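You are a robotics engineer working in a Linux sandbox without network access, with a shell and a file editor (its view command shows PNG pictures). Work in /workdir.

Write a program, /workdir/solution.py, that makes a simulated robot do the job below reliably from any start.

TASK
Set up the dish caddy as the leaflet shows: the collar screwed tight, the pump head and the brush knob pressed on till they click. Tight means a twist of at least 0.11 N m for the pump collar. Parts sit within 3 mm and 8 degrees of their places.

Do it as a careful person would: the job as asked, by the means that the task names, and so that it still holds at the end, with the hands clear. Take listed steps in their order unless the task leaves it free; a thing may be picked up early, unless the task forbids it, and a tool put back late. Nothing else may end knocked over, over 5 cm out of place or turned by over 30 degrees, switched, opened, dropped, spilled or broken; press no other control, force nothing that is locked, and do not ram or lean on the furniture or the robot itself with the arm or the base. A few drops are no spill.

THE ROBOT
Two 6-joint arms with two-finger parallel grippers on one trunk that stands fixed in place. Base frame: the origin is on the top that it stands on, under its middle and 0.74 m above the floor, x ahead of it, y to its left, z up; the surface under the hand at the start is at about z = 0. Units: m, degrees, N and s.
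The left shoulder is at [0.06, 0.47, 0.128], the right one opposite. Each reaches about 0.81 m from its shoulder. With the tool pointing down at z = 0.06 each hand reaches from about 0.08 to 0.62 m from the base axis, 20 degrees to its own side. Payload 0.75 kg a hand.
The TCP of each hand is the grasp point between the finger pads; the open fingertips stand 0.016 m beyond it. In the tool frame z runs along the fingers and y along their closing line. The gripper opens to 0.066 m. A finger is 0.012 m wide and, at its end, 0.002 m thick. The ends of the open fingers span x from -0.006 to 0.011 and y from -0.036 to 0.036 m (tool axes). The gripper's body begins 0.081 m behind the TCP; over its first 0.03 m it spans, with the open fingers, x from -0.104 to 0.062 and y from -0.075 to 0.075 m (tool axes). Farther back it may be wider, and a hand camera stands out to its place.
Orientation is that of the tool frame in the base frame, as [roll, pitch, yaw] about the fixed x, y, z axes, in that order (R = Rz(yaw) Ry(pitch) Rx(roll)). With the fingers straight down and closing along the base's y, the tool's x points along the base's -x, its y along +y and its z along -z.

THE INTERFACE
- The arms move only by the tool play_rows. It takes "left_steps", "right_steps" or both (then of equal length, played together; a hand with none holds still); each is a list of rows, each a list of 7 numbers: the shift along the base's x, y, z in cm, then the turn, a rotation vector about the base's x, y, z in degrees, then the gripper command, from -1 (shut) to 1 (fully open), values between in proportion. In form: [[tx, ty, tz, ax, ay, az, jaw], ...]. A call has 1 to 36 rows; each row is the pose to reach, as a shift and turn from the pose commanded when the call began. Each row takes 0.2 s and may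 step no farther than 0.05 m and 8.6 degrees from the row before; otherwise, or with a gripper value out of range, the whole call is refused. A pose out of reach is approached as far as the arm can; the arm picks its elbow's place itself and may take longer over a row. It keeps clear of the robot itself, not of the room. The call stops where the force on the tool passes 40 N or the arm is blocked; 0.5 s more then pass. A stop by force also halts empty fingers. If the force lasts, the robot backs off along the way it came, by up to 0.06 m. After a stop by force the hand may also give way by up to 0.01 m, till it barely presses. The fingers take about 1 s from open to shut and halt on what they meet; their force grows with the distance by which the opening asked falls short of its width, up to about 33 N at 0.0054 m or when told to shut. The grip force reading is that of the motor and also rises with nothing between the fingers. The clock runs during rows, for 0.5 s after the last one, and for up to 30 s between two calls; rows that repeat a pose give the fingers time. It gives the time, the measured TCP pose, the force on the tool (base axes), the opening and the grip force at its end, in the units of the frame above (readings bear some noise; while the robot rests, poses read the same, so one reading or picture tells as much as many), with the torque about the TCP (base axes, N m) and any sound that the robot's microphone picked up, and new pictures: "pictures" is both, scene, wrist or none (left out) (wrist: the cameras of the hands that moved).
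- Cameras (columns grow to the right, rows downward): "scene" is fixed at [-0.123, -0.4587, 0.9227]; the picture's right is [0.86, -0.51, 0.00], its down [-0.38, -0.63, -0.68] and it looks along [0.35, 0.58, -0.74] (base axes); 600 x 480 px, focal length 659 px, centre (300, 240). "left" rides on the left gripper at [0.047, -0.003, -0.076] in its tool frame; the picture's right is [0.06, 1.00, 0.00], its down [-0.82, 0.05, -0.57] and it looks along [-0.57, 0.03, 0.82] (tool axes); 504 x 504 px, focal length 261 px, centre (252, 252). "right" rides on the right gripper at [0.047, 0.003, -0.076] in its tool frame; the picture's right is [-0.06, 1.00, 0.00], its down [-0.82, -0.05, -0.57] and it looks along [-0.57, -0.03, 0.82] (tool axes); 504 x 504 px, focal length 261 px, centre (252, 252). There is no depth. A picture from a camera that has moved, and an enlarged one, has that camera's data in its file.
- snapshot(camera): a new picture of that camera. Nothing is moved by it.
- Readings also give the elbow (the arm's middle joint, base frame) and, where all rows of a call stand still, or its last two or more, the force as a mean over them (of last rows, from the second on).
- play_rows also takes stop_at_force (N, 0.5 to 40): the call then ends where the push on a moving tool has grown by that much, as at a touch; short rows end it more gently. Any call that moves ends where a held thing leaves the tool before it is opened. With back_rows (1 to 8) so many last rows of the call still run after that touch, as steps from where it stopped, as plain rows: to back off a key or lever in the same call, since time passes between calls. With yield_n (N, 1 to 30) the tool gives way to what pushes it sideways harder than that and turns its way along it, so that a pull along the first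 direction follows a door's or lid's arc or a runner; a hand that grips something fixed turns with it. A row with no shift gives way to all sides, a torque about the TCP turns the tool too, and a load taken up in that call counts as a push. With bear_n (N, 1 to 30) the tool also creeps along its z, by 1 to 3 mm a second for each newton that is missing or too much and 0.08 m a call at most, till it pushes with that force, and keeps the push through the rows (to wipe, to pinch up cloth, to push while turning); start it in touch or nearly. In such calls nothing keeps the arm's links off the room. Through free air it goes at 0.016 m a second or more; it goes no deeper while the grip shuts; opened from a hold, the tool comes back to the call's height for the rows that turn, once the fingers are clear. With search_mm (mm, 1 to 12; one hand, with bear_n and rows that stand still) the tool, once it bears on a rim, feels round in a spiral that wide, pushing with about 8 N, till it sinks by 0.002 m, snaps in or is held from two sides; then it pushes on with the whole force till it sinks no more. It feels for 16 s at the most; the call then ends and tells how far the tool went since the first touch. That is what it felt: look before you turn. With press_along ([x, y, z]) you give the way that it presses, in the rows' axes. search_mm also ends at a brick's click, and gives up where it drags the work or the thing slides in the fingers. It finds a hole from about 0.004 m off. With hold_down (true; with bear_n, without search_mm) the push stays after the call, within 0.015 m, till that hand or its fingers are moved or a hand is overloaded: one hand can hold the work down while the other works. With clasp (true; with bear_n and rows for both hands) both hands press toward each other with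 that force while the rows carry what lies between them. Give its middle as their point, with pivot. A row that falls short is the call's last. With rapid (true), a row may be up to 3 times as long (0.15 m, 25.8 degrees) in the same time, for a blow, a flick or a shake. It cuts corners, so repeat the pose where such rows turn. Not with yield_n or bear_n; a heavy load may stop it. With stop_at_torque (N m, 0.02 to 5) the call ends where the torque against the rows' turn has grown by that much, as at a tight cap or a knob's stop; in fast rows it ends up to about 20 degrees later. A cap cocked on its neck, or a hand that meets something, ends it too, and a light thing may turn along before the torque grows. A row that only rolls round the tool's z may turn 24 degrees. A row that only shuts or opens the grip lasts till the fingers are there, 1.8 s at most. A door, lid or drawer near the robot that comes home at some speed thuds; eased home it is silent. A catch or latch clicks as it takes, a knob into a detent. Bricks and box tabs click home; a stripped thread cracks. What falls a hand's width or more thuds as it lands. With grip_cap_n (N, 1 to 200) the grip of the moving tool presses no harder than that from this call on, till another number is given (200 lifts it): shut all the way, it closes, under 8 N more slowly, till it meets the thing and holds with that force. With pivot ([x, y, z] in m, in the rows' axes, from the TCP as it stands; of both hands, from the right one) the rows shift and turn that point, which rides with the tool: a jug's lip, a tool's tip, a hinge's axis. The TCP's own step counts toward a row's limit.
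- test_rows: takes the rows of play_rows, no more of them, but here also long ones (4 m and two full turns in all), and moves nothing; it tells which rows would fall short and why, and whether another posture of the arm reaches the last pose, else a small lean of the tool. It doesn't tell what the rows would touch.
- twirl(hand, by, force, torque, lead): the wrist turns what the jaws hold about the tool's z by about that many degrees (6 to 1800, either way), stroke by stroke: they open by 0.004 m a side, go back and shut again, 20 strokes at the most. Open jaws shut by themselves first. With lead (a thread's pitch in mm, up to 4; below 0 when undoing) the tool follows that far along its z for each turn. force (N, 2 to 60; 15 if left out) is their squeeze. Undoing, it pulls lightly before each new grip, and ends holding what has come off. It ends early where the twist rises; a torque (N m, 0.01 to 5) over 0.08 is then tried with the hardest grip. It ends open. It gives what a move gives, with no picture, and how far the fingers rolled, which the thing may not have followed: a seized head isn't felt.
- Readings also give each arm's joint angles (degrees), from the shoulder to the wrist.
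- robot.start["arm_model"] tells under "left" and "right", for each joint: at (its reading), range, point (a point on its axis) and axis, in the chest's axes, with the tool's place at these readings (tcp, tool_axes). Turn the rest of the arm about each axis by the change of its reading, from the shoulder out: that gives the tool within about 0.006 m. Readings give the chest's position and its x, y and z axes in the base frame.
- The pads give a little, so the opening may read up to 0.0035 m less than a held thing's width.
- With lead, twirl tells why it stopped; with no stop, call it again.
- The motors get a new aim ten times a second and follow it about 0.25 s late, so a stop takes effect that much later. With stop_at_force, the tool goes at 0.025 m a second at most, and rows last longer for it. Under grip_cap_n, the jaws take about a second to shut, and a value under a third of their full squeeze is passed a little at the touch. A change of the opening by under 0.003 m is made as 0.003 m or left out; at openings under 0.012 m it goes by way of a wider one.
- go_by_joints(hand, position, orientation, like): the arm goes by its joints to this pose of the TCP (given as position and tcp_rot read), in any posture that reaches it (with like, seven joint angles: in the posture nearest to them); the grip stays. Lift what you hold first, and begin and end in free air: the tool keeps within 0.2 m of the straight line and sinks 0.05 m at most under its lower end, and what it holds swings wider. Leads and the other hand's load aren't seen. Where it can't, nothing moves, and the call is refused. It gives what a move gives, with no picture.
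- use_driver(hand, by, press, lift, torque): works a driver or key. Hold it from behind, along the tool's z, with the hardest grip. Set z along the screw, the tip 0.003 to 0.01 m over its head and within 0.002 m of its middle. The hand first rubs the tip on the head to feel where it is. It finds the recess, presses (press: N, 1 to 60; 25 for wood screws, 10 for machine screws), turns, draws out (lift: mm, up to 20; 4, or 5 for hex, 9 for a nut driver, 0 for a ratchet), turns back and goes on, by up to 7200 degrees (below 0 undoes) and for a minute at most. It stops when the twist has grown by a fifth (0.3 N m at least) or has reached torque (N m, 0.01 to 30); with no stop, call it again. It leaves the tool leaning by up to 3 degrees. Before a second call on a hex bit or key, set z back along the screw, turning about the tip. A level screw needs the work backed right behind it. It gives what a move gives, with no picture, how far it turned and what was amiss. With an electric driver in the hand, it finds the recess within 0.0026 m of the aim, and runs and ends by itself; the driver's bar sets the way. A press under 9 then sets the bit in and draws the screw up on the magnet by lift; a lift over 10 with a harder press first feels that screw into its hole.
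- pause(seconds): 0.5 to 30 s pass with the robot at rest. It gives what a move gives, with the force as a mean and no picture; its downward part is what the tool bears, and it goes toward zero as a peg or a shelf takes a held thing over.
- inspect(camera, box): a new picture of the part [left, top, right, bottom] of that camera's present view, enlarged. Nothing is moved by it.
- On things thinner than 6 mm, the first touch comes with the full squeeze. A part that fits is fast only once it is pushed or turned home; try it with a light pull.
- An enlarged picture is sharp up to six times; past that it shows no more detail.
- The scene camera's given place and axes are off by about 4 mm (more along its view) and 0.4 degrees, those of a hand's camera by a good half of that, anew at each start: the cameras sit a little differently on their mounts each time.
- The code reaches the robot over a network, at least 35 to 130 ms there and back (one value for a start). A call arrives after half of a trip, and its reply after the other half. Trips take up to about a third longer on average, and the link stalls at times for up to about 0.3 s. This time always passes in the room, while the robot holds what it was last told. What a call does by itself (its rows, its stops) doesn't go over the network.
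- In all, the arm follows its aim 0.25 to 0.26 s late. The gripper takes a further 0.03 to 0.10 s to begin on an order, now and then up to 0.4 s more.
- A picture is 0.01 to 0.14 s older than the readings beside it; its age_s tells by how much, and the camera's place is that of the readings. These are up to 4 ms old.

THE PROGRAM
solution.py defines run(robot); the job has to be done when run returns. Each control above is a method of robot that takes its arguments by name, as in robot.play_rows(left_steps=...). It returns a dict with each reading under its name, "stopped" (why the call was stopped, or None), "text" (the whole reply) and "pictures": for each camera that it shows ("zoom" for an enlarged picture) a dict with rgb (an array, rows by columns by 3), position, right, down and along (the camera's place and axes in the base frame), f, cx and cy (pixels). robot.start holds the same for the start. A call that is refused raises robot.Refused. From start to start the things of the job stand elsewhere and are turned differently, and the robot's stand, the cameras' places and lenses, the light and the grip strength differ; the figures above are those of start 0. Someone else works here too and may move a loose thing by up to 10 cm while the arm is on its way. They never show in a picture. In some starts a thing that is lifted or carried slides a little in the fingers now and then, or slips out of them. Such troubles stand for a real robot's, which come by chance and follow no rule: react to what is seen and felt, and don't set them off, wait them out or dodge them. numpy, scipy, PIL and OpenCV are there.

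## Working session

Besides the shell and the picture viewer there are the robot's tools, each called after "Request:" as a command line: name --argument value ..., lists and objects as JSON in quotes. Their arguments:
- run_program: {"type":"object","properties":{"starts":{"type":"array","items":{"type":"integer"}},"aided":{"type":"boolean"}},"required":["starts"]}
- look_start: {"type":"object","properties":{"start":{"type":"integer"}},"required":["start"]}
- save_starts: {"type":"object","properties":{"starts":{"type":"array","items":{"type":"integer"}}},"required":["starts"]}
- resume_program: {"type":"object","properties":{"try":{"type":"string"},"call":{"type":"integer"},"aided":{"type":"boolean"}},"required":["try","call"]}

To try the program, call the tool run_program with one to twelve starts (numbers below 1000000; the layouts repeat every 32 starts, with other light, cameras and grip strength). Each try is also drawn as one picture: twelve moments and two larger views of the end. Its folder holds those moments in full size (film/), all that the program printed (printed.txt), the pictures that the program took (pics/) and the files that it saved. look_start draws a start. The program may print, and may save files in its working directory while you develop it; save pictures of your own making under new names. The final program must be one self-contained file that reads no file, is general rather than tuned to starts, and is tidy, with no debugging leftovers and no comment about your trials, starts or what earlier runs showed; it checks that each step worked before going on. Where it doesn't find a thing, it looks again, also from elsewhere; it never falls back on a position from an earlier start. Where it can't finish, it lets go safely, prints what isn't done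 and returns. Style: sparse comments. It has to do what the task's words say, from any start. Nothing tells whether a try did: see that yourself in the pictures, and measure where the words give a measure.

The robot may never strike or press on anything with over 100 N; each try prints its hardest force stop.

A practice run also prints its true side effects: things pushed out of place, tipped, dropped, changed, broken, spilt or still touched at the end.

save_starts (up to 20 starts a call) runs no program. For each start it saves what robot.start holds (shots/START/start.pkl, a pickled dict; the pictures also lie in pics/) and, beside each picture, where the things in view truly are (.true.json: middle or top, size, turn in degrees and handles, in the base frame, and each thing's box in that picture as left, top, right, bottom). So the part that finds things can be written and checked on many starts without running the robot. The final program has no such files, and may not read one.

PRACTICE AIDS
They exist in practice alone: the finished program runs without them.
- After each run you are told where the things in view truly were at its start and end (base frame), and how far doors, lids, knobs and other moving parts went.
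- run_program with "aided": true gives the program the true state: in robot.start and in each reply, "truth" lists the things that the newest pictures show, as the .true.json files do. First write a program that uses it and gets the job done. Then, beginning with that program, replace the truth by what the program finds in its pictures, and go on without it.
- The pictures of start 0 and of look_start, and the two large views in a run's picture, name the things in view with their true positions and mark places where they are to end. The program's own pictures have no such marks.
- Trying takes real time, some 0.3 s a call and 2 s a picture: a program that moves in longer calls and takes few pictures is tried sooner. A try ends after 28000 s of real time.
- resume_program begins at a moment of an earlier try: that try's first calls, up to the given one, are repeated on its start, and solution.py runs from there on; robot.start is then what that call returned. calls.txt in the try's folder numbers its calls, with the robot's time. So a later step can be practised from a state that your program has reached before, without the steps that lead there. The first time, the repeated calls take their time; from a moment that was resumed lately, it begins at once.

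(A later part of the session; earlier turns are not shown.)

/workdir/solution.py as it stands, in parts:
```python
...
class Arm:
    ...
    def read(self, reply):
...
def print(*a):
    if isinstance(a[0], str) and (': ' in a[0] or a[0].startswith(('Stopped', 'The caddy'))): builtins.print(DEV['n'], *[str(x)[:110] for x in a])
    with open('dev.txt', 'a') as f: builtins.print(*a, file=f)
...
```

```bash
cd /workdir && cat src/a_geometry.py src/c_vision.py
```

```text
"""Sets up the dish caddy.

Every part is an outline model fitted to the hand camera's pictures. The caddy
serves as the gauge for the hand's true pose, and the joints are steered with
their friction allowed for.
"""
import contextlib
import copy
import functools
import itertools

import cv2
import numpy as np
from scipy import ndimage
from scipy.spatial.transform import Rotation

MM = 1e-3
DEG = np.pi / 180


# ---------------------------------------------------------------- geometry

def pose(position=(0, 0, 0), rotation=None, yaw=0.0):
    T = np.eye(4)
    T[:3, 3] = position
    if rotation is None:
        T[:2, :2] = [[np.cos(yaw), -np.sin(yaw)], [np.sin(yaw), np.cos(yaw)]]
    else:
        T[:3, :3] = rotation
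    return T


def turn(rotvec):
    return cv2.Rodrigues(np.array(rotvec, float))[0]


def rotvec_of(R):
    return Rotation.from_matrix(R).as_rotvec()


def inv(T):
    return pose(-T[:3, :3].T @ T[:3, 3], T[:3, :3].T)


def apply(T, points):
    return points @ T[:3, :3].T + T[:3, 3]


def twist(v):
    return pose(v[:3], turn(v[3:]))


def untwist(T):
    return np.r_[T[:3, 3], rotvec_of(T[:3, :3])]


def shifted(T, by):
    return pose(T[:3, 3] + by, T[:3, :3])


def up(poses, height):
    return pose((0, 0, height)) @ poses


def back(poses, distance):
    return poses @ pose((0, 0, -distance))


def yaw_of(T):
    return np.arctan2(T[1, 0], T[0, 0])


def tilt_of(T):
    return np.arccos(np.clip(T[2, 2], -1, 1))


def levelled(T):
    return pose((*T[:2, 3], 0), yaw=yaw_of(T))


def wrap(angle, period=2 * np.pi):
    return (angle + period / 2) % period - period / 2


def unit(v):
    return v / (np.linalg.norm(v, axis=-1, keepdims=True) + 1e-12)


def spread(xy, z, tilt, yaw):
    """Standard deviations of a pose, given in mm and degrees."""
    return np.array([xy * MM, xy * MM, z * MM, tilt * DEG, tilt * DEG, yaw * DEG])


class Frame:
    """A pose in a parent frame; a fit may correct it, along and about the axes of its pivot."""

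    def __init__(self, T, parent=None):
        self.T, self.parent, self.unknown, self.pivot = T, parent, self, np.eye(4)

    def chain(self):
        return [self] + (self.parent.chain() if self.parent else [])

    def world(self):
        return self.parent.world() @ self.T if self.parent else self.T

    def attach(self, parent):
        self.T = inv(parent.world()) @ self.world() if parent else self.world()
        self.parent, self.pivot = parent, np.eye(4)

    def sensitivity(self):
        R, p = self.pivot[:3, :3], self.pivot[:3, 3]
        return np.block([[R, np.cross(p, R.T).T], [0 * R, R]])

    def deviation(self, mean):
        return untwist(inv(mean @ self.pivot) @ self.T @ self.pivot)

    def correct(self, step):
        self.T = self.T @ self.pivot @ twist(step) @ inv(self.pivot)


class Posture:
    """Where an arm's calibration puts its tool at these joint readings."""

    def __init__(self, arm, q):
        self.unknown, self.q, self.error, self.T = arm, q, None, None

    def chain(self):
        return [self]

    def world(self):
        if self.error is not self.unknown.error:
            self.error, self.T = self.unknown.error, self.unknown.tool(self.q)
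        return self.T

    def sensitivity(self):
        return self.unknown.sensitivity(self.q)


def ring(z, radius, hx=None, hy=None, edge=1.0):
    """A circle or rounded rectangle, in mm; edge is how well it shows in a picture."""
    return z * MM, radius * MM, (hx or radius) * MM, (hy or radius) * MM, edge


class Loft:
    """A solid, or a hole, swept through level rings."""

    CORNERS = ((1, 1), (-1, 1), (-1, -1), (1, -1))

    def __init__(self, *rings, at=(0, 0), hole=False, sides=1.0):
        self.rings, self.at, self.hole, self.sides = np.array(rings), np.array(at) * MM, hole, sides
        self.round = np.allclose(self.rings[:, 1], self.rings[:, 2])

    def distance(self, points):
        z, heights = points[..., 2], self.rings[:, 0]
        r, hx, hy = (np.interp(z, heights, self.rings[:, k]) for k in (1, 2, 3))
        x = np.abs(points[..., 0] - self.at[0]) - hx + r
        y = np.abs(points[..., 1] - self.at[1]) - hy + r
        side = np.hypot(np.maximum(x, 0), np.maximum(y, 0)) + np.minimum(np.maximum(x, y), 0) - r
        end = np.maximum(heights[0] - z, z - heights[-1])
        return np.hypot(np.maximum(side, 0), np.maximum(end, 0)) + np.minimum(np.maximum(side, end), 0)

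    def rim(self, index, step):
        z, r, hx, hy, edge = self.rings[index]
        angles, centres = [], []
        arc = max(int(np.pi / 2 * r / step), 7 if self.round else 1)
        for k, corner in enumerate(self.CORNERS):
            a = np.array([hx - r, hy - r]) * corner
            b = np.array([hx - r, hy - r]) * self.CORNERS[(k + 1) % 4]
            n = int(np.linalg.norm(b - a) / step)
            angles += [(k + (i + 0.5) / arc) * np.pi / 2 for i in range(arc)] + [(k + 1) * np.pi / 2] * n
            centres += [a] * arc + [a + (b - a) * (i + 0.5) / n for i in range(n)]
        c, s, one = np.cos(angles), np.sin(angles), np.ones(len(angles))
        return np.c_[self.at + centres + r * np.c_[c, s], z * one, -s, c, 0 * one, edge * one]

    def limbs(self, eye, step):
        """The outline of the side as seen from eye."""
        found = []
        for low, high in zip(self.rings, self.rings[1:]):
            n = int((high[0] - low[0]) / step)
            if n == 0 or self.hole or not self.sides:
                continue
            slope = (low[1] - high[1]) / (high[0] - low[0])
            for corner in [(0, 0)] if self.round else self.CORNERS:
                a, b = (self.at + (r[2:4] - r[1]) * corner for r in (low, high))
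                to_eye = eye[:2] - a
                cos = (low[1] - slope * (eye[2] - low[0])) / (np.hypot(*to_eye) + 1e-9)
                for sign in (1, -1) if abs(cos) < 1 else ():
                    angle = np.arctan2(to_eye[1], to_eye[0]) + sign * np.arccos(cos)
                    out = np.array([np.cos(angle), np.sin(angle)])
                    if np.all(out * corner >= 0):
                        found.append(segment(np.r_[a + low[1] * out, low[0]],
                                             np.r_[b + high[1] * out, high[0]], n, self.sides))
        return found


def segment(a, b, n, weight=1.0):
    """Edge samples, each a row of point, direction and weight."""
    t = (np.arange(n)[:, None] + 0.5) / n
    return np.c_[a + (b - a) * t, np.tile(np.r_[unit(b - a), weight], (n, 1))]


class Shape:
    RAY = np.r_[np.arange(1, 40, 1.3), np.arange(40, 130, 3)] * MM
    rest = np.eye(4)

    def __init__(self, *lofts, step=2.0):
        self.lofts, self.step = lofts, step * MM
        self.solids = [loft for loft in lofts if not loft.hole]
        self.rims = np.vstack([loft.rim(i, self.step) for loft in lofts
                               for i in np.flatnonzero(loft.rings[:, 4])])
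        self.skin = np.vstack([loft.rim(i, 3 * self.step)[:, :3] for loft in self.solids
                               for i in range(len(loft.rings))])
        self.height = self.skin[:, 2].max()
        self.radius = np.hypot(*self.skin[:, :2].T).max()

    def distance(self, points):
        return np.min([loft.distance(points) for loft in self.solids], axis=0)

    def hides(self, points, eye):
        """Which of the points this shape covers as seen from eye."""
        middle = np.array([0, 0, self.height / 2])
        size = np.hypot(self.radius, self.height / 2)
        ray = unit(eye - points)
        along = np.sum((middle - points) * ray, axis=1)
        near = np.linalg.norm(points + ray * np.maximum(along, 0)[:, None] - middle, axis=1) < size
        begin = np.maximum(along[near] - size, 0)
        probe = points[near, None] + ray[near, None] * (begin[:, None] + self.RAY)[..., None]
        inside = np.zeros(probe.shape[:2], bool)
        for loft in self.lofts:
            d = loft.distance(probe)
            inside = inside & (d > 0.15 * MM) if loft.hole else inside | (d < -0.15 * MM)
        near[near] = inside.any(axis=1)
        return near

    def edges(self, eye):
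        return np.vstack([self.rims] + [limb for loft in self.lofts for limb in loft.limbs(eye, self.step)])


class Tumbled:
    """A shape that lies turned over on the table, with one of its points above the origin."""

    def __init__(self, shape, rotation, point):
        self.rest = pose((*-rotation[:2] @ point, -(shape.skin @ rotation[2]).min()), rotation)
        self.shape, self.upright, self.skin = shape, inv(self.rest), apply(self.rest, shape.skin)
        self.height = self.skin[:, 2].max()
        self.radius = np.hypot(*self.skin[:, :2].T).max()

    def distance(self, points):
        return self.shape.distance(apply(self.upright, points))

    def hides(self, points, eye):
        return self.shape.hides(apply(self.upright, points), apply(self.upright, eye))

    def edges(self, eye):
        edges = self.shape.edges(apply(self.upright, eye))
        return np.c_[apply(self.rest, edges[:, :3]), edges[:, 3:6] @ self.rest[:3, :3].T, edges[:, 6]]
from a_geometry import *  #dev


# ------------------------------------------------------------------ vision

FINGER_OUTLINE = np.array([[15.0, 15.4, -15], [8.7, 1.6, 16.5], [8.7, 0, 16.5],
                           [-1.2, 0, 16.6], [-21.9, 5.8, -40]]) * MM
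FINGER_BULK = np.array([[-1.2, 0, 16.6], [8.7, 0, 16.5], [8.7, 1.7, 16.5], [-1.2, 1.7, 16.6],
                        [-23, 5.5, -42], [22, 5.5, -42], [20, 27, -42], [-23, 27, -42],
                        [-22, 5.5, -65], [26, 5.5, -52], [26, 34, -42], [26, 90, -52]]) * MM


def grid(centre, half, cell, z):
    x, y = (c + np.arange(-round(h / cell), round(h / cell) + 1) * cell for c, h in zip(centre, half))
    return np.stack(np.meshgrid(x, y, [z]), axis=-1)[:, :, 0]


class View:
    """A picture and the frame of its camera."""

    def __init__(self, picture, camera, opening=None):
        self.rgb, self.f, self.camera = picture["rgb"], picture["f"], camera
        self.centre = np.array([picture["cx"], picture["cy"]]) - 0.5
        self.image = cv2.GaussianBlur(self.rgb.astype(np.float32), (0, 0), 0.6)
        self.opening, self.range = opening, 1.6 if opening is None else 0.62
        self.clear = np.ones(self.rgb.shape[:2], np.uint8)
        if opening is not None:
            self.mask_fingers()
        self.grey = self.table_grey()
        self.glare = cv2.erode(self.image.min(axis=2), np.ones((5, 5))) > 232

    def mask_fingers(self):
        self.clear[:] = 1
        for side in (1, -1):
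            corners = (FINGER_BULK + (0, self.opening / 2, 0)) * (1, side, 1)
            pixels = self.project(apply(inv(self.camera.T), corners))
            cv2.fillConvexPoly(self.clear, cv2.convexHull(np.round(pixels).astype(np.int32)), 0)
        margin = 2 * int(1.5 + self.f / 260) + 1
        self.clear = cv2.erode(self.clear, np.ones((margin, margin), np.uint8))

    def project(self, points):
        return points[..., :2] / np.maximum(points[..., 2:], 1e-3) * self.f + self.centre

    def pixels(self, points):
        return self.project(apply(inv(self.camera.world()), points))

    def shows(self, pixels):
        h, w = self.clear.shape
        x, y = np.moveaxis(np.round(np.clip(pixels, 0, (w - 1, h - 1))).astype(int), -1, 0)
        return (x > 2) & (y > 2) & (x < w - 3) & (y < h - 3) & (self.clear[y, x] > 0)

    def dazzled(self, pixels):
        return self.glare[tuple(np.round(pixels).astype(int).T[::-1])]

    def sample(self, pixels):
        pixels = pixels.astype(np.float32)
        return cv2.remap(self.image, pixels[..., 0], pixels[..., 1], cv2.INTER_CUBIC,
                         borderMode=cv2.BORDER_REPLICATE)

    def colours(self, pixels):
        """Chroma and log brightness, taken against the grey of the table."""
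        colour = np.maximum(self.sample(pixels) + 4, 1) / (self.grey + 4)
        total = colour.sum(axis=-1, keepdims=True)
        return np.concatenate([-np.diff(colour, axis=-1) / total, np.log(total / 3)], axis=-1)

    def table_grey(self):
        pixels = self.pixels(grid((0.22, 0.2), (0.24, 0.36), 0.008, 0.0)).reshape(-1, 2)
        colour = self.sample(pixels[None])[0][self.shows(pixels)]
        colour = colour[(np.ptp(colour, axis=1) < 0.2 * colour.max(axis=1)) & (colour.max(axis=1) > 70)]
        return np.median(colour, axis=0) if len(colour) > 20 else np.array([150.0, 148, 140])

    def normals(self, T, edges):
        pixels = self.project(apply(T, edges[:, :3]))
        along = unit(self.project(apply(T, edges[:, :3] + edges[:, 3:6] * 1e-4)) - pixels)
        return pixels, np.c_[along[:, 1], -along[:, 0]]

    def slopes(self, pixels, normal, offsets):
        """The change of colour across each edge sample, at these offsets along its normal."""
        line = pixels[:, None] + normal[:, None] * offsets[None, :, None]
        along = np.c_[-normal[:, 1], normal[:, 0]][:, None]
        profile = sum(self.sample(line + k * along) for k in (-1.2, 0, 1.2)) / 3
        return profile[:, 2:] - profile[:, :-2], profile[:, 1:-1]


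def peak(strength, score, offsets):
    """Place and height of the best local maximum in each row."""
    is_peak = (strength[:, 1:-1] >= strength[:, :-2]) & (strength[:, 1:-1] > strength[:, 2:])
    score = score[:, 1:-1] * is_peak
    k, rows = score.argmax(axis=1) + 1, np.arange(len(score))
    a, b, c = strength[rows, k - 1], strength[rows, k], strength[rows, k + 1]
    place = offsets[k] + np.clip(0.25 * (a - c) / np.minimum(a - 2 * b + c, -1e-6), -0.25, 0.25)
    return place, b * (score.max(axis=1) > 0)


class Match:
    """Edge samples of a frame, each with the line in the picture that it should lie on."""

    def __init__(self, view, frame, edges, targets, normal, weight):
        self.view, self.frame, self.points, self.possible = view, frame, edges[:, :3], edges[:, 6].sum()
        self.targets, self.normal, self.weight = targets, normal, weight

    def residuals(self):
        in_camera = apply(inv(self.view.camera.world()) @ self.frame.world(), self.points)
        return np.sum((self.view.project(in_camera) - self.targets) * self.normal, axis=1), in_camera

    def linearise(self, columns, size):
        error, p = self.residuals()
        slope = np.c_[self.normal, -np.sum(self.normal * p[:, :2], axis=1) / p[:, 2]] * self.view.f / p[:, 2:]
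        J = np.zeros((len(error), size))
        for sign, frame in ((1, self.frame), (-1, self.view.camera)):
            for link in frame.chain():
                if link.unknown in columns:
                    T = inv(link.world()) @ self.view.camera.world()
                    push = slope @ T[:3, :3].T
                    J[:, columns[link.unknown]] += sign * np.c_[push, np.cross(apply(T, p), push)] @ link.sensitivity()
        return error, J

    def support(self):
        """The weight of the samples that lie on an edge in the picture."""
        return np.sum(self.weight * np.exp(-(self.residuals()[0] / 0.8) ** 2))


def mark_of(matches):
    """The share of the expected edges that the pictures bear out."""
    return sum(match.support() for match in matches) / (sum(match.possible for match in matches) or 1.0)


def uncovered(points, eye, things):
    free = np.ones(len(points), bool)
    for thing in things:
        local = inv(thing.world())
        free[free] = ~thing.shape.hides(apply(local, points[free]), apply(local, eye))
    return free


def visible_edges(view, thing, others):
    T, eye = thing.world(), view.camera.world()[:3, 3]
    edges = thing.shape.edges(apply(inv(T), eye))
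    in_camera = apply(inv(view.camera.world()) @ T, edges[:, :3])
    edges = edges[view.shows(view.project(in_camera)) & (in_camera[:, 2] > 0.02)]
    return edges[uncovered(apply(T, edges[:, :3]), eye, dict.fromkeys([thing, *others]))]


def match_edges(view, frame, edges, reach):
    pixels, normal = view.normals(inv(view.camera.world()) @ frame.world(), edges)
    offsets = np.arange(-np.ceil(reach) - 1, np.ceil(reach) + 1.01, 0.5)
    strength = np.linalg.norm(view.slopes(pixels, normal, offsets)[0], axis=2)
    offsets = offsets[1:-1]
    place, height = peak(strength, np.sqrt(strength) * np.exp(-(offsets / reach) ** 2), offsets)
    targets = pixels + normal * place[:, None]
    weight = edges[:, 6] * np.clip((height - 2) / 10, 0, 1) * view.shows(targets)
    return Match(view, frame, edges, targets, normal, weight)


def solve(matches, priors, scale, rounds=2):
    """Correct the unknowns, each given with its prior mean and spread, so that the matches agree."""
    stiffness = np.concatenate([sigma for _, sigma in priors.values()]) ** -2.0
    ends = np.cumsum([0] + [len(sigma) for _, sigma in priors.values()])
    columns = {unknown: slice(a, b) for unknown, a, b in zip(priors, ends, ends[1:])}
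    for _ in range(rounds):
        H = np.diag(stiffness)
        b = stiffness * np.concatenate([unknown.deviation(mean) for unknown, (mean, _) in priors.items()])
        for match in matches:
            error, J = match.linearise(columns, len(b))
            weight = match.weight / (1 + (error / scale) ** 2) ** 2
            H += J.T @ (J * weight[:, None])
            b += J.T @ (weight * error)
        step = np.linalg.solve(H, -b)
        for unknown, column in columns.items():
            unknown.correct(step[column])


def refine(sightings, priors, reaches):
    """Fit edges given as (view, frame, samples), narrowing the search step by step."""
    for reach in reaches:
        matches = [match_edges(view, frame, edges, reach) for view, frame, edges in sightings]
        solve(matches, priors, reach / 2)
    return matches


def placement(picture):
    axes = np.array([picture["right"], picture["down"], picture["along"]]).T
    return pose(picture["position"], Rotation.from_matrix(axes).as_matrix())


def finger_edges(opening):
    """The fingers' outline, directed so that the normals point off the fingers."""
    edges = []
    for side in (1, -1):
        a, b, _, _, e = corners = (FINGER_OUTLINE + (0, opening / 2, 0)) * (1, side, 1)
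        for start, end, n in ((b, a, 14), (corners[3], corners[2], 6), (e, corners[3], 20)):
            edges.append(segment(start + (end - start) * 0.06, end - (end - start) * 0.06, n)
                         * [1, 1, 1, side, side, side, 1])
    return np.vstack(edges)


def find_mount(pictures, nominal):
    """Where the camera sits on the hand, from the fingers in (picture, opening) pairs."""
    hand = Frame(np.eye(4))
    camera = Frame(nominal, hand)
    views = [(View(picture, camera), finger_edges(opening)) for picture, opening in pictures]
    for reach in (16, 10, 6, 3, 2, 2):
        matches = []
        for view, edges in views:
            pixels, normal = view.normals(inv(camera.T), edges)
            offsets = np.arange(-reach - 1, reach + 1.01, 0.5)
            slope, colour = view.slopes(pixels, normal, offsets)
            rise = slope.mean(axis=2) * (colour.mean(axis=2) - slope.mean(axis=2) / 2 < 120)
            place, height = peak(rise, np.maximum(rise, 0), offsets[1:-1])
            matches.append(Match(view, hand, edges, pixels + normal * place[:, None], normal,
                                 np.clip(height / 25, 0, 1) ** 2))
        solve(matches, {camera: (nominal, spread(4, 4, 0.45, 0.45))}, max(0.5, reach * 0.3), 3)
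    return camera.T
```

```bash
cd /workdir && cat src/d_parts.py src/e_detect.py; cat build.py
```

```text
from c_vision import *  #dev


# ------------------------------------------------------------------- parts

def well(at, floor, top, *section):
    return Loft(ring(floor, *section, edge=0), ring(top, *section), ring(top + 5, *section, edge=0),
                at=(at, 0), hole=True)


def sponge_shape(width):
    section = 0.12 * width, width / 2, 33
    return Shape(Loft(ring(1.5, *section, 0.5), ring(72.4 - 0.1 * width, *section)))


SHAPES = {
    "caddy": Shape(Loft(ring(0, 11, 97.7, 46.8, 0), ring(34, 10.4, 97.7, 46.8), sides=0),
                   well(-64, 6, 34, 4.5, 25.5, 25.5), well(4, 20, 34, 27.5), well(68, 6, 34, 3.4, 19.5, 38.5),
                   step=3),
    "bottle": Shape(Loft(ring(1.5, 4.8, 24.8, 24.8, 0.5), ring(86.7, 4.8, 24.8, 24.8)),
                    Loft(ring(86.7, 12.3, edge=0.3), ring(102.8, 12.3)), well(0, 20, 102.8, 8.3), step=3),
    "holder": Shape(Loft(ring(0, 22, edge=0.5), ring(45.9, 22)), well(0, 8, 45.9, 4.5)),
    "pump": Shape(Loft(ring(0, 2.9, edge=0), ring(64, 2.9, edge=0), ring(70.5, 7.7, edge=0.5), ring(91, 7.7, edge=0)),
                  Loft(ring(91, 12.3, edge=0), ring(92.2, 12.3)),
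                  Loft(ring(92.2, 6, edge=0), ring(110.3, 6, edge=0.5)),
                  Loft(ring(110.3, 4, edge=0), ring(120, 4, edge=0.5))),
    "collar": Shape(Loft(ring(0, 16.1, edge=0.7), ring(15.7, 16.1)), well(0, -1, 15.7, 6.2)),
    "head": Shape(Loft(ring(0, 10.5, edge=0.5), ring(17.5, 10.4)),
                  Loft(ring(13.2, 1, 4, 13.5, 0.3), ring(15.8, 1, 4, 13.5), at=(0, -21.6)), step=1.5),
    "cup": Shape(Loft(ring(1.5, 27, edge=0.5), ring(25.8, 27)), well(0, 3, 25.8, 23.6)),
    "brush": Shape(Loft(ring(0, 20, edge=0), ring(23.5, 20, edge=0), sides=0),
                   Loft(ring(23.5, 22), ring(34.4, 22), ring(36.5, 20.2, edge=0)),
                   Loft(ring(36.5, 6, edge=0.5), ring(45.3, 6, edge=0.5))),
    "knob": Shape(Loft(ring(1.5, 16.8, edge=0.7), ring(18.2, 16.8, edge=0), ring(25.7, 14.2))),
    "basket": Shape(Loft(ring(1.5, 3, 18.9, 37.9, 0.5), ring(45.9, 3, 18.9, 37.9)), well(0, 3, 45.9, 1, 16.9, 35.9)),
    "sponge": sponge_shape(27.6),
}


def bored(name, radius, depth):
    bore = Loft(ring(-5, radius, edge=0), ring(0, radius, edge=1.5), ring(depth, radius, edge=0), hole=True)
    return Shape(*SHAPES[name].lofts, bore, step=1.5)


UNDERSIDES = {
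    **SHAPES, "collar": bored("collar", 13, 13), "knob": bored("knob", 6, 11),
    "brush": Shape(Loft(ring(0, 21, edge=0.3), ring(23.5, 20, edge=0), sides=0.5), *SHAPES["brush"].lofts[1:]),
    "basket": Shape(SHAPES["basket"].lofts[0], well(0, 8, 45.9, 1, 16.9, 35.9)),
}


class Part:
    """What a part looks like from above.

    face is the height of its top outline in mm, tint its red-green and green-blue
    chroma, shade its log brightness against the table with the spread of that, and
    symmetry how many times it repeats in a full turn (0 for a round one).
    """

    def __init__(self, name, face, tint, shade, symmetry):
        self.name, self.shape, self.face = name, SHAPES[name], face * MM
        self.tint, self.shade, self.symmetry = np.array(tint), shade, symmetry
        self.better, self.poses = None, [self]

    def fall(self, tilt, spin, point, width, face, symmetry=1, tint=None):
        """Add the pose that this one tips into about its y axis, once spun about z.

        Gripped at that point, across that width, the part can be tipped back.
        """
        fallen = copy.copy(self)
        rotation = turn((0, tilt * DEG, 0)) @ turn((0, 0, spin * DEG)) @ self.shape.rest[:3, :3]
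        fallen.shape = Tumbled(UNDERSIDES[self.name], rotation, np.array(point) * MM)
        fallen.face, fallen.symmetry, fallen.better = face * MM, symmetry, self
        fallen.middle, fallen.width = apply(fallen.shape.rest, np.array(point) * MM)[2] / MM, width
        fallen.tint = np.array(tint or self.tint)
        self.poses.append(fallen)
        return fallen

    def likeness(self, colours):
        size = np.linalg.norm(self.tint)
        along = self.tint / size
        off = colours[..., :2] - self.tint
        chi = ((off @ along / (0.014 + 0.25 * size)) ** 2 + (off @ (-along[1], along[0]) / (0.016 + 0.1 * size)) ** 2
               + ((colours[..., 2] - self.shade[0]) / self.shade[1]) ** 2)
        return (1 + chi / 4) ** -2


PARTS = {part.name: part for part in (
    Part("caddy", 34, (-0.055, -0.027), (-0.1, 0.6), 1),
    Part("bottle", 86.7, (0.21, 0.11), (-0.5, 0.5), 4),
    Part("holder", 45.9, (0.085, 0.115), (-0.12, 0.4), 0),
    Part("pump", 92.2, (-0.001, -0.006), (0.2, 0.3), 0),
    Part("collar", 15.7, (-0.002, -0.016), (-0.95, 0.4), 0),
    Part("head", 17, (-0.003, -0.016), (0.3, 0.3), 1),
    Part("cup", 25.8, (-0.003, -0.007), (0.05, 0.5), 0),
    Part("brush", 34.4, (0.067, 0.119), (0.0, 0.35), 0),
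    Part("knob", 24, (-0.2, 0.107), (-0.22, 0.4), 0),
    Part("basket", 45.9, (-0.004, -0.013), (-0.15, 0.6), 2),
    Part("sponge", 69.6, (0.183, 0.2), (-0.18, 0.35), 2),
)}

PARTS["bottle"].fall(90, 0, (0, 0, 50), 50, 48)
PARTS["pump"].poses.clear()  # it stands only in its holder
PARTS["pump"].fall(84, 0, (0, 0, 101), 12, 10)
PARTS["collar"].fall(90, 0, (0, 0, 8), 32.5, 18).fall(90, 0, (0, 0, 8), 32.5, 15.7, 0)
PARTS["cup"].fall(90, 0, (0, 0, 13), 54, 30).fall(90, 0, (0, 0, 13), 54, 24.3, 0)
PARTS["brush"].fall(89, 0, (0, 0, 29), 44, 25, tint=(0.028, 0.08)).fall(58, 0, (0, 0, 29), 44, 30)
PARTS["knob"].fall(90, 0, (0, 0, 11), 34, 19).fall(90, 0, (0, 0, 11), 34, 24.2, 0)
PARTS["basket"].fall(90, 90, (0, 0, 30), 38, 75).fall(90, 90, (15, 0, 23), 46, 37.8)
PARTS["basket"].poses[1].fall(90, 0, (0, 0, 30), 38, 44.4, 2)

IN_HOLDER = pose((0, 0, 8 * MM))


class Thing(Frame):
    """A part at its place; home is the pose that a seat or a hand holds it in."""

    def __init__(self, part, T, parent=None):
        super().__init__(T, parent)
        self.name, self.part, self.shape = part.name, part, part.shape
        self.home, self.dropped = T if parent else None, False

    def attach(self, parent):
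        super().attach(parent)
        self.home, self.dropped, self.shape = None, False, self.part.shape

    def fall(self):
        self.attach(None)
        self.T, self.dropped = levelled(self.T), True

    def grip(self, T, pad):
        self.T = self.home = T
        self.pivot = inv(T) @ pose(pad)

    def squeeze(self, width):
        if self.name == "sponge":
            self.shape = sponge_shape(max(width / MM - 0.4, 7))
from d_parts import *  #dev


# --------------------------------------------------------------- detection

ABOVE = np.array([0, 0, 10.0])


class Stencil:
    """The outline and the footprint of a part, seen from straight above."""

    def __init__(self, part):
        self.part, self.reach, shape = part, part.shape.radius, part.shape
        self.cell = 3 * MM if part.name == "caddy" else 1.5 * MM
        edges = shape.edges(ABOVE)
        x, y, z, dx, dy, _, weights = edges[~shape.hides(edges[:, :3], ABOVE)].T
        self.points, self.angles = np.c_[x, y], np.arctan2(dx, -dy)
        self.weights = weights * np.exp(-((z - part.face) / 0.008) ** 2) * np.hypot(dx, dy)
        cells = grid((0, 0), (self.reach, self.reach), self.cell, -MM).reshape(-1, 3)
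        self.footprint = cells[shape.hides(cells, ABOVE), :2]
        count = int(2 * np.pi * self.reach / (3 * self.cell) / part.symmetry) if part.symmetry else 1
        self.yaws = np.arange(count) * 2 * np.pi / count / max(part.symmetry, 1)

    def kernel(self, points, values, yaw):
        half = int(self.reach / self.cell) + 2
        x, y = np.round(points @ pose(yaw=yaw)[:2, :2].T / self.cell).astype(int).T + half
        kernel = np.zeros((2 * half + 1, 2 * half + 1), np.float32)
        np.add.at(kernel, (y, x), values)
        return kernel

    def search(self, view, centre, half):
        """The poses in this patch of the table where the part fits best."""
        cells = grid(centre, np.add(half, self.reach), self.cell, self.part.face)
        pixels = view.pixels(cells)
        seen = view.shows(pixels) & (np.linalg.norm(cells - view.camera.world()[:3, 3], axis=2) < view.range)
        likeness = (self.part.likeness(view.colours(pixels)) * seen).astype(np.float32)
        likely = cv2.blur(likeness, (7, 7)) > 0.4
        if not likely.any():
            return []
        border = int(2 * self.reach / self.cell)
        window = tuple(slice(max(k.min() - border, 0), k.max() + border) for k in np.nonzero(likely))
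        cells, pixels, seen, likeness = cells[window], pixels[window], seen[window], likeness[window]
        fields = edge_directions(view.sample(pixels), seen)
        best, best_yaw = np.zeros(seen.shape, np.float32), np.zeros(seen.shape)
        for yaw in self.yaws:
            angles = 2 * (self.angles + yaw)
            outline = sum(correlate(field, self.kernel(self.points, self.weights * wave(angles), yaw))
                          for field, wave in zip(fields, (np.cos, np.sin))) / self.weights.sum()
            score = outline * correlate(likeness, self.kernel(self.footprint, 1 / len(self.footprint), yaw))
            best_yaw[score > best] = yaw
            best = np.maximum(best, score)
        best *= np.all(np.abs(cells[..., :2] - centre) <= half, axis=2)
        peaks = np.argwhere((best == ndimage.maximum_filter(best, 9)) & (best > max(0.04, 0.4 * best.max())))
        peaks = sorted(map(tuple, peaks), key=lambda k: -best[k])[:3]
        return [pose((*cells[k][:2], 0), yaw=best_yaw[k]) for k in peaks]

    def colour_fit(self, view, T, others=()):
        """How well the colour agrees where nothing covers the part, and what share of it is in the picture."""
        cells = self.footprint[::len(self.footprint) // 150 + 1]
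        points = apply(T, np.c_[cells, np.full(len(cells), self.part.face)])
        pixels = view.pixels(points)
        seen = view.shows(pixels)
        likeness = self.part.likeness(view.colours(pixels[None])[0])
        free = seen & uncovered(points, view.camera.world()[:3, 3], others)
        return likeness[free].sum() / max(free.sum(), seen.sum() / 3, 1), seen.mean()


def correlate(image, kernel):
    return cv2.filter2D(image, -1, kernel, borderType=cv2.BORDER_CONSTANT)


def edge_directions(image, seen):
    """Cosine and sine of twice the gradient's direction, fading out on faint edges."""
    dx, dy = (cv2.Sobel(image, -1, *order) / 8 for order in ((1, 0), (0, 1)))
    xx, yy, xy = (dx * dx).sum(axis=2), (dy * dy).sum(axis=2), (dx * dy).sum(axis=2)
    scale = cv2.erode(seen.astype(np.float32), np.ones((3, 3))) / (xx + yy + 80)
    return [cv2.GaussianBlur(field * scale, (0, 0), 0.7) for field in (xx - yy, 2 * xy)]


def edge_field(view):
    """The picture's edge directions as complex numbers, spread out over some pixels."""
    cos, sin = (cv2.GaussianBlur(field, (0, 0), 1.5) for field in edge_directions(view.image, view.clear))
    return cos + 1j * sin


def outline_scores(view, field, edges, poses):
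    """How well these edge samples follow the picture's edge directions, at each of many poses."""
    T = np.swapaxes(inv(view.camera.world()) @ poses, 1, 2)
    pixels, beyond = (view.project((edges[:, :3] + edges[:, 3:6] * step) @ T[:, :3, :3] + T[:, 3:, :3])
                      for step in (0, 1e-4))
    x, y = np.moveaxis(np.clip(pixels + 0.5, 0, np.array(field.shape[::-1]) - 1).astype(int), -1, 0)
    along = unit(beyond - pixels) @ (1, -1j)
    return -(field[y, x] * along ** 2).real @ edges[:, 6] / np.sqrt(edges[:, 6].sum() + 1)


stencil_of = functools.lru_cache(maxsize=None)(Stencil)


def judge(view, thing, others):
    """Fit a supposed thing to the picture; returns how well it agrees and how much of it shows."""
    stencil = stencil_of(thing.part)
    seen = stencil.colour_fit(view, thing.world())[1]
    if seen < 0.3:
        return 0.0, 0.0
    edges = visible_edges(view, thing, others)
    if len(edges) < 12:
        return 0.0, 0.0
    size = view.f * 0.004 / np.linalg.norm(thing.world()[:3, 3] - view.camera.world()[:3, 3])
    matches = refine([(view, thing, edges)], {thing: (thing.T, spread(4, 2, 0.5, 6))},
                     (size + 1.5, size / 2 + 1.5, 2))
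    return mark_of(matches) * np.sqrt(stencil.colour_fit(view, thing.world(), others)[0]), seen
import sys,glob,re
dev='final' not in sys.argv
out=''
for f in sorted(glob.glob('/workdir/src/*.py')):
    for l in open(f):
        if l.rstrip().endswith('#dev'):
            if dev and not re.match(r'from \w+ import \*',l): out+=l
        else: out+=l
if dev:
    out+='\n\n'+open('/workdir/dev/hooks.py').read()
    for f in sys.argv[1:]:
        if ':' in f:
            import pickle,base64
            run,n=f.split(':');L=pickle.load(open(f'/workdir/runs/{run}/log.pkl','rb'))
            out+='\nRESUME = %r\n'%base64.b64encode(pickle.dumps((L['calls'][0][2],L['states'][int(n)],int(n))))
        else: out+='\n\n'+open(f).read()
    out+='''

_run = run
def run(robot):
    try: _run(robot)
    except Exception:
        builtins.print('CRASH'); print(traceback.format_exc()[-700:]); pickle.dump(DEV, open('log.pkl', 'wb'))
'''
open('/workdir/solution.py','w').write(re.sub(r'\n{4,}','\n\n\n',out))
```

```bash
cd /workdir && python3 build.py final && python3 -c "import solution" && wc -l solution.py && awk 'length>120{print FILENAME": "FNR}' solution.py; grep -n -i "dev\b\|dev_\|truth\|pickle\|open(" solution.py; python3 - <<'EOF'
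import ast,re,collections
src=open('/workdir/solution.py').read()
tree=ast.parse(src)
names=collections.Counter(re.findall(r'[A-Za-z_]\w*',src))
for node in ast.walk(tree):
    if isinstance(node,(ast.FunctionDef,ast.ClassDef)) and names[node.name]<2: print('unused def',node.name)
    if isinstance(node,ast.Name) and isinstance(node.ctx,ast.Store) and names[node.id]<2: print('unused name',node.id)
    if isinstance(node,ast.Attribute) and isinstance(node.ctx,ast.Store) and names[node.attr]<2: print('unused attr',node.attr)
for fn in ast.walk(tree):
    if isinstance(fn,ast.FunctionDef):
        used={n.id for n in ast.walk(fn) if isinstance(n,ast.Name) and isinstance(n.ctx,ast.Load)}
        for a in fn.args.args:
            if a.arg not in used and a.arg!='self': print('unused arg',fn.name,a.arg)
        for n in ast.walk(fn):
            if isinstance(n,ast.Name) and isinstance(n.ctx,ast.Store) and n.id not in used and n.id!='_': print('unused local',fn.name,n.id)
EOF
grep -n "#" solution.py
```

```text
2092 solution.py
21:# ---------------------------------------------------------------- geometry
259:# --------------------------------------------------------------------- arm
467:# ------------------------------------------------------------------ vision
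679:# ------------------------------------------------------------------- parts
778:PARTS["pump"].poses.clear()  # it stands only in its holder
815:# --------------------------------------------------------------- detection
925:# ---------------------------------------------------------------- planning
930:# z, least x, greatest x and thickness
933:STRIP, CLUTTER = (-0.1, 0.6), 0.105  # beside this strip of y stand other jobs' things, up to that height
1069:# ------------------------------------------------------------------- scene
1394:# --------------------------------------------------------------------- job
1433:PLAIN = "bottle", "collar", "cup", "basket"  # these show plainly on their seats
1437:FIRM, TIGHT = 0.17, 0.27  # readings in N m, which include the wrist's own friction
2078:        for name in ("head", "knob"):  # these stay free to move, so later steps may have nudged them
```

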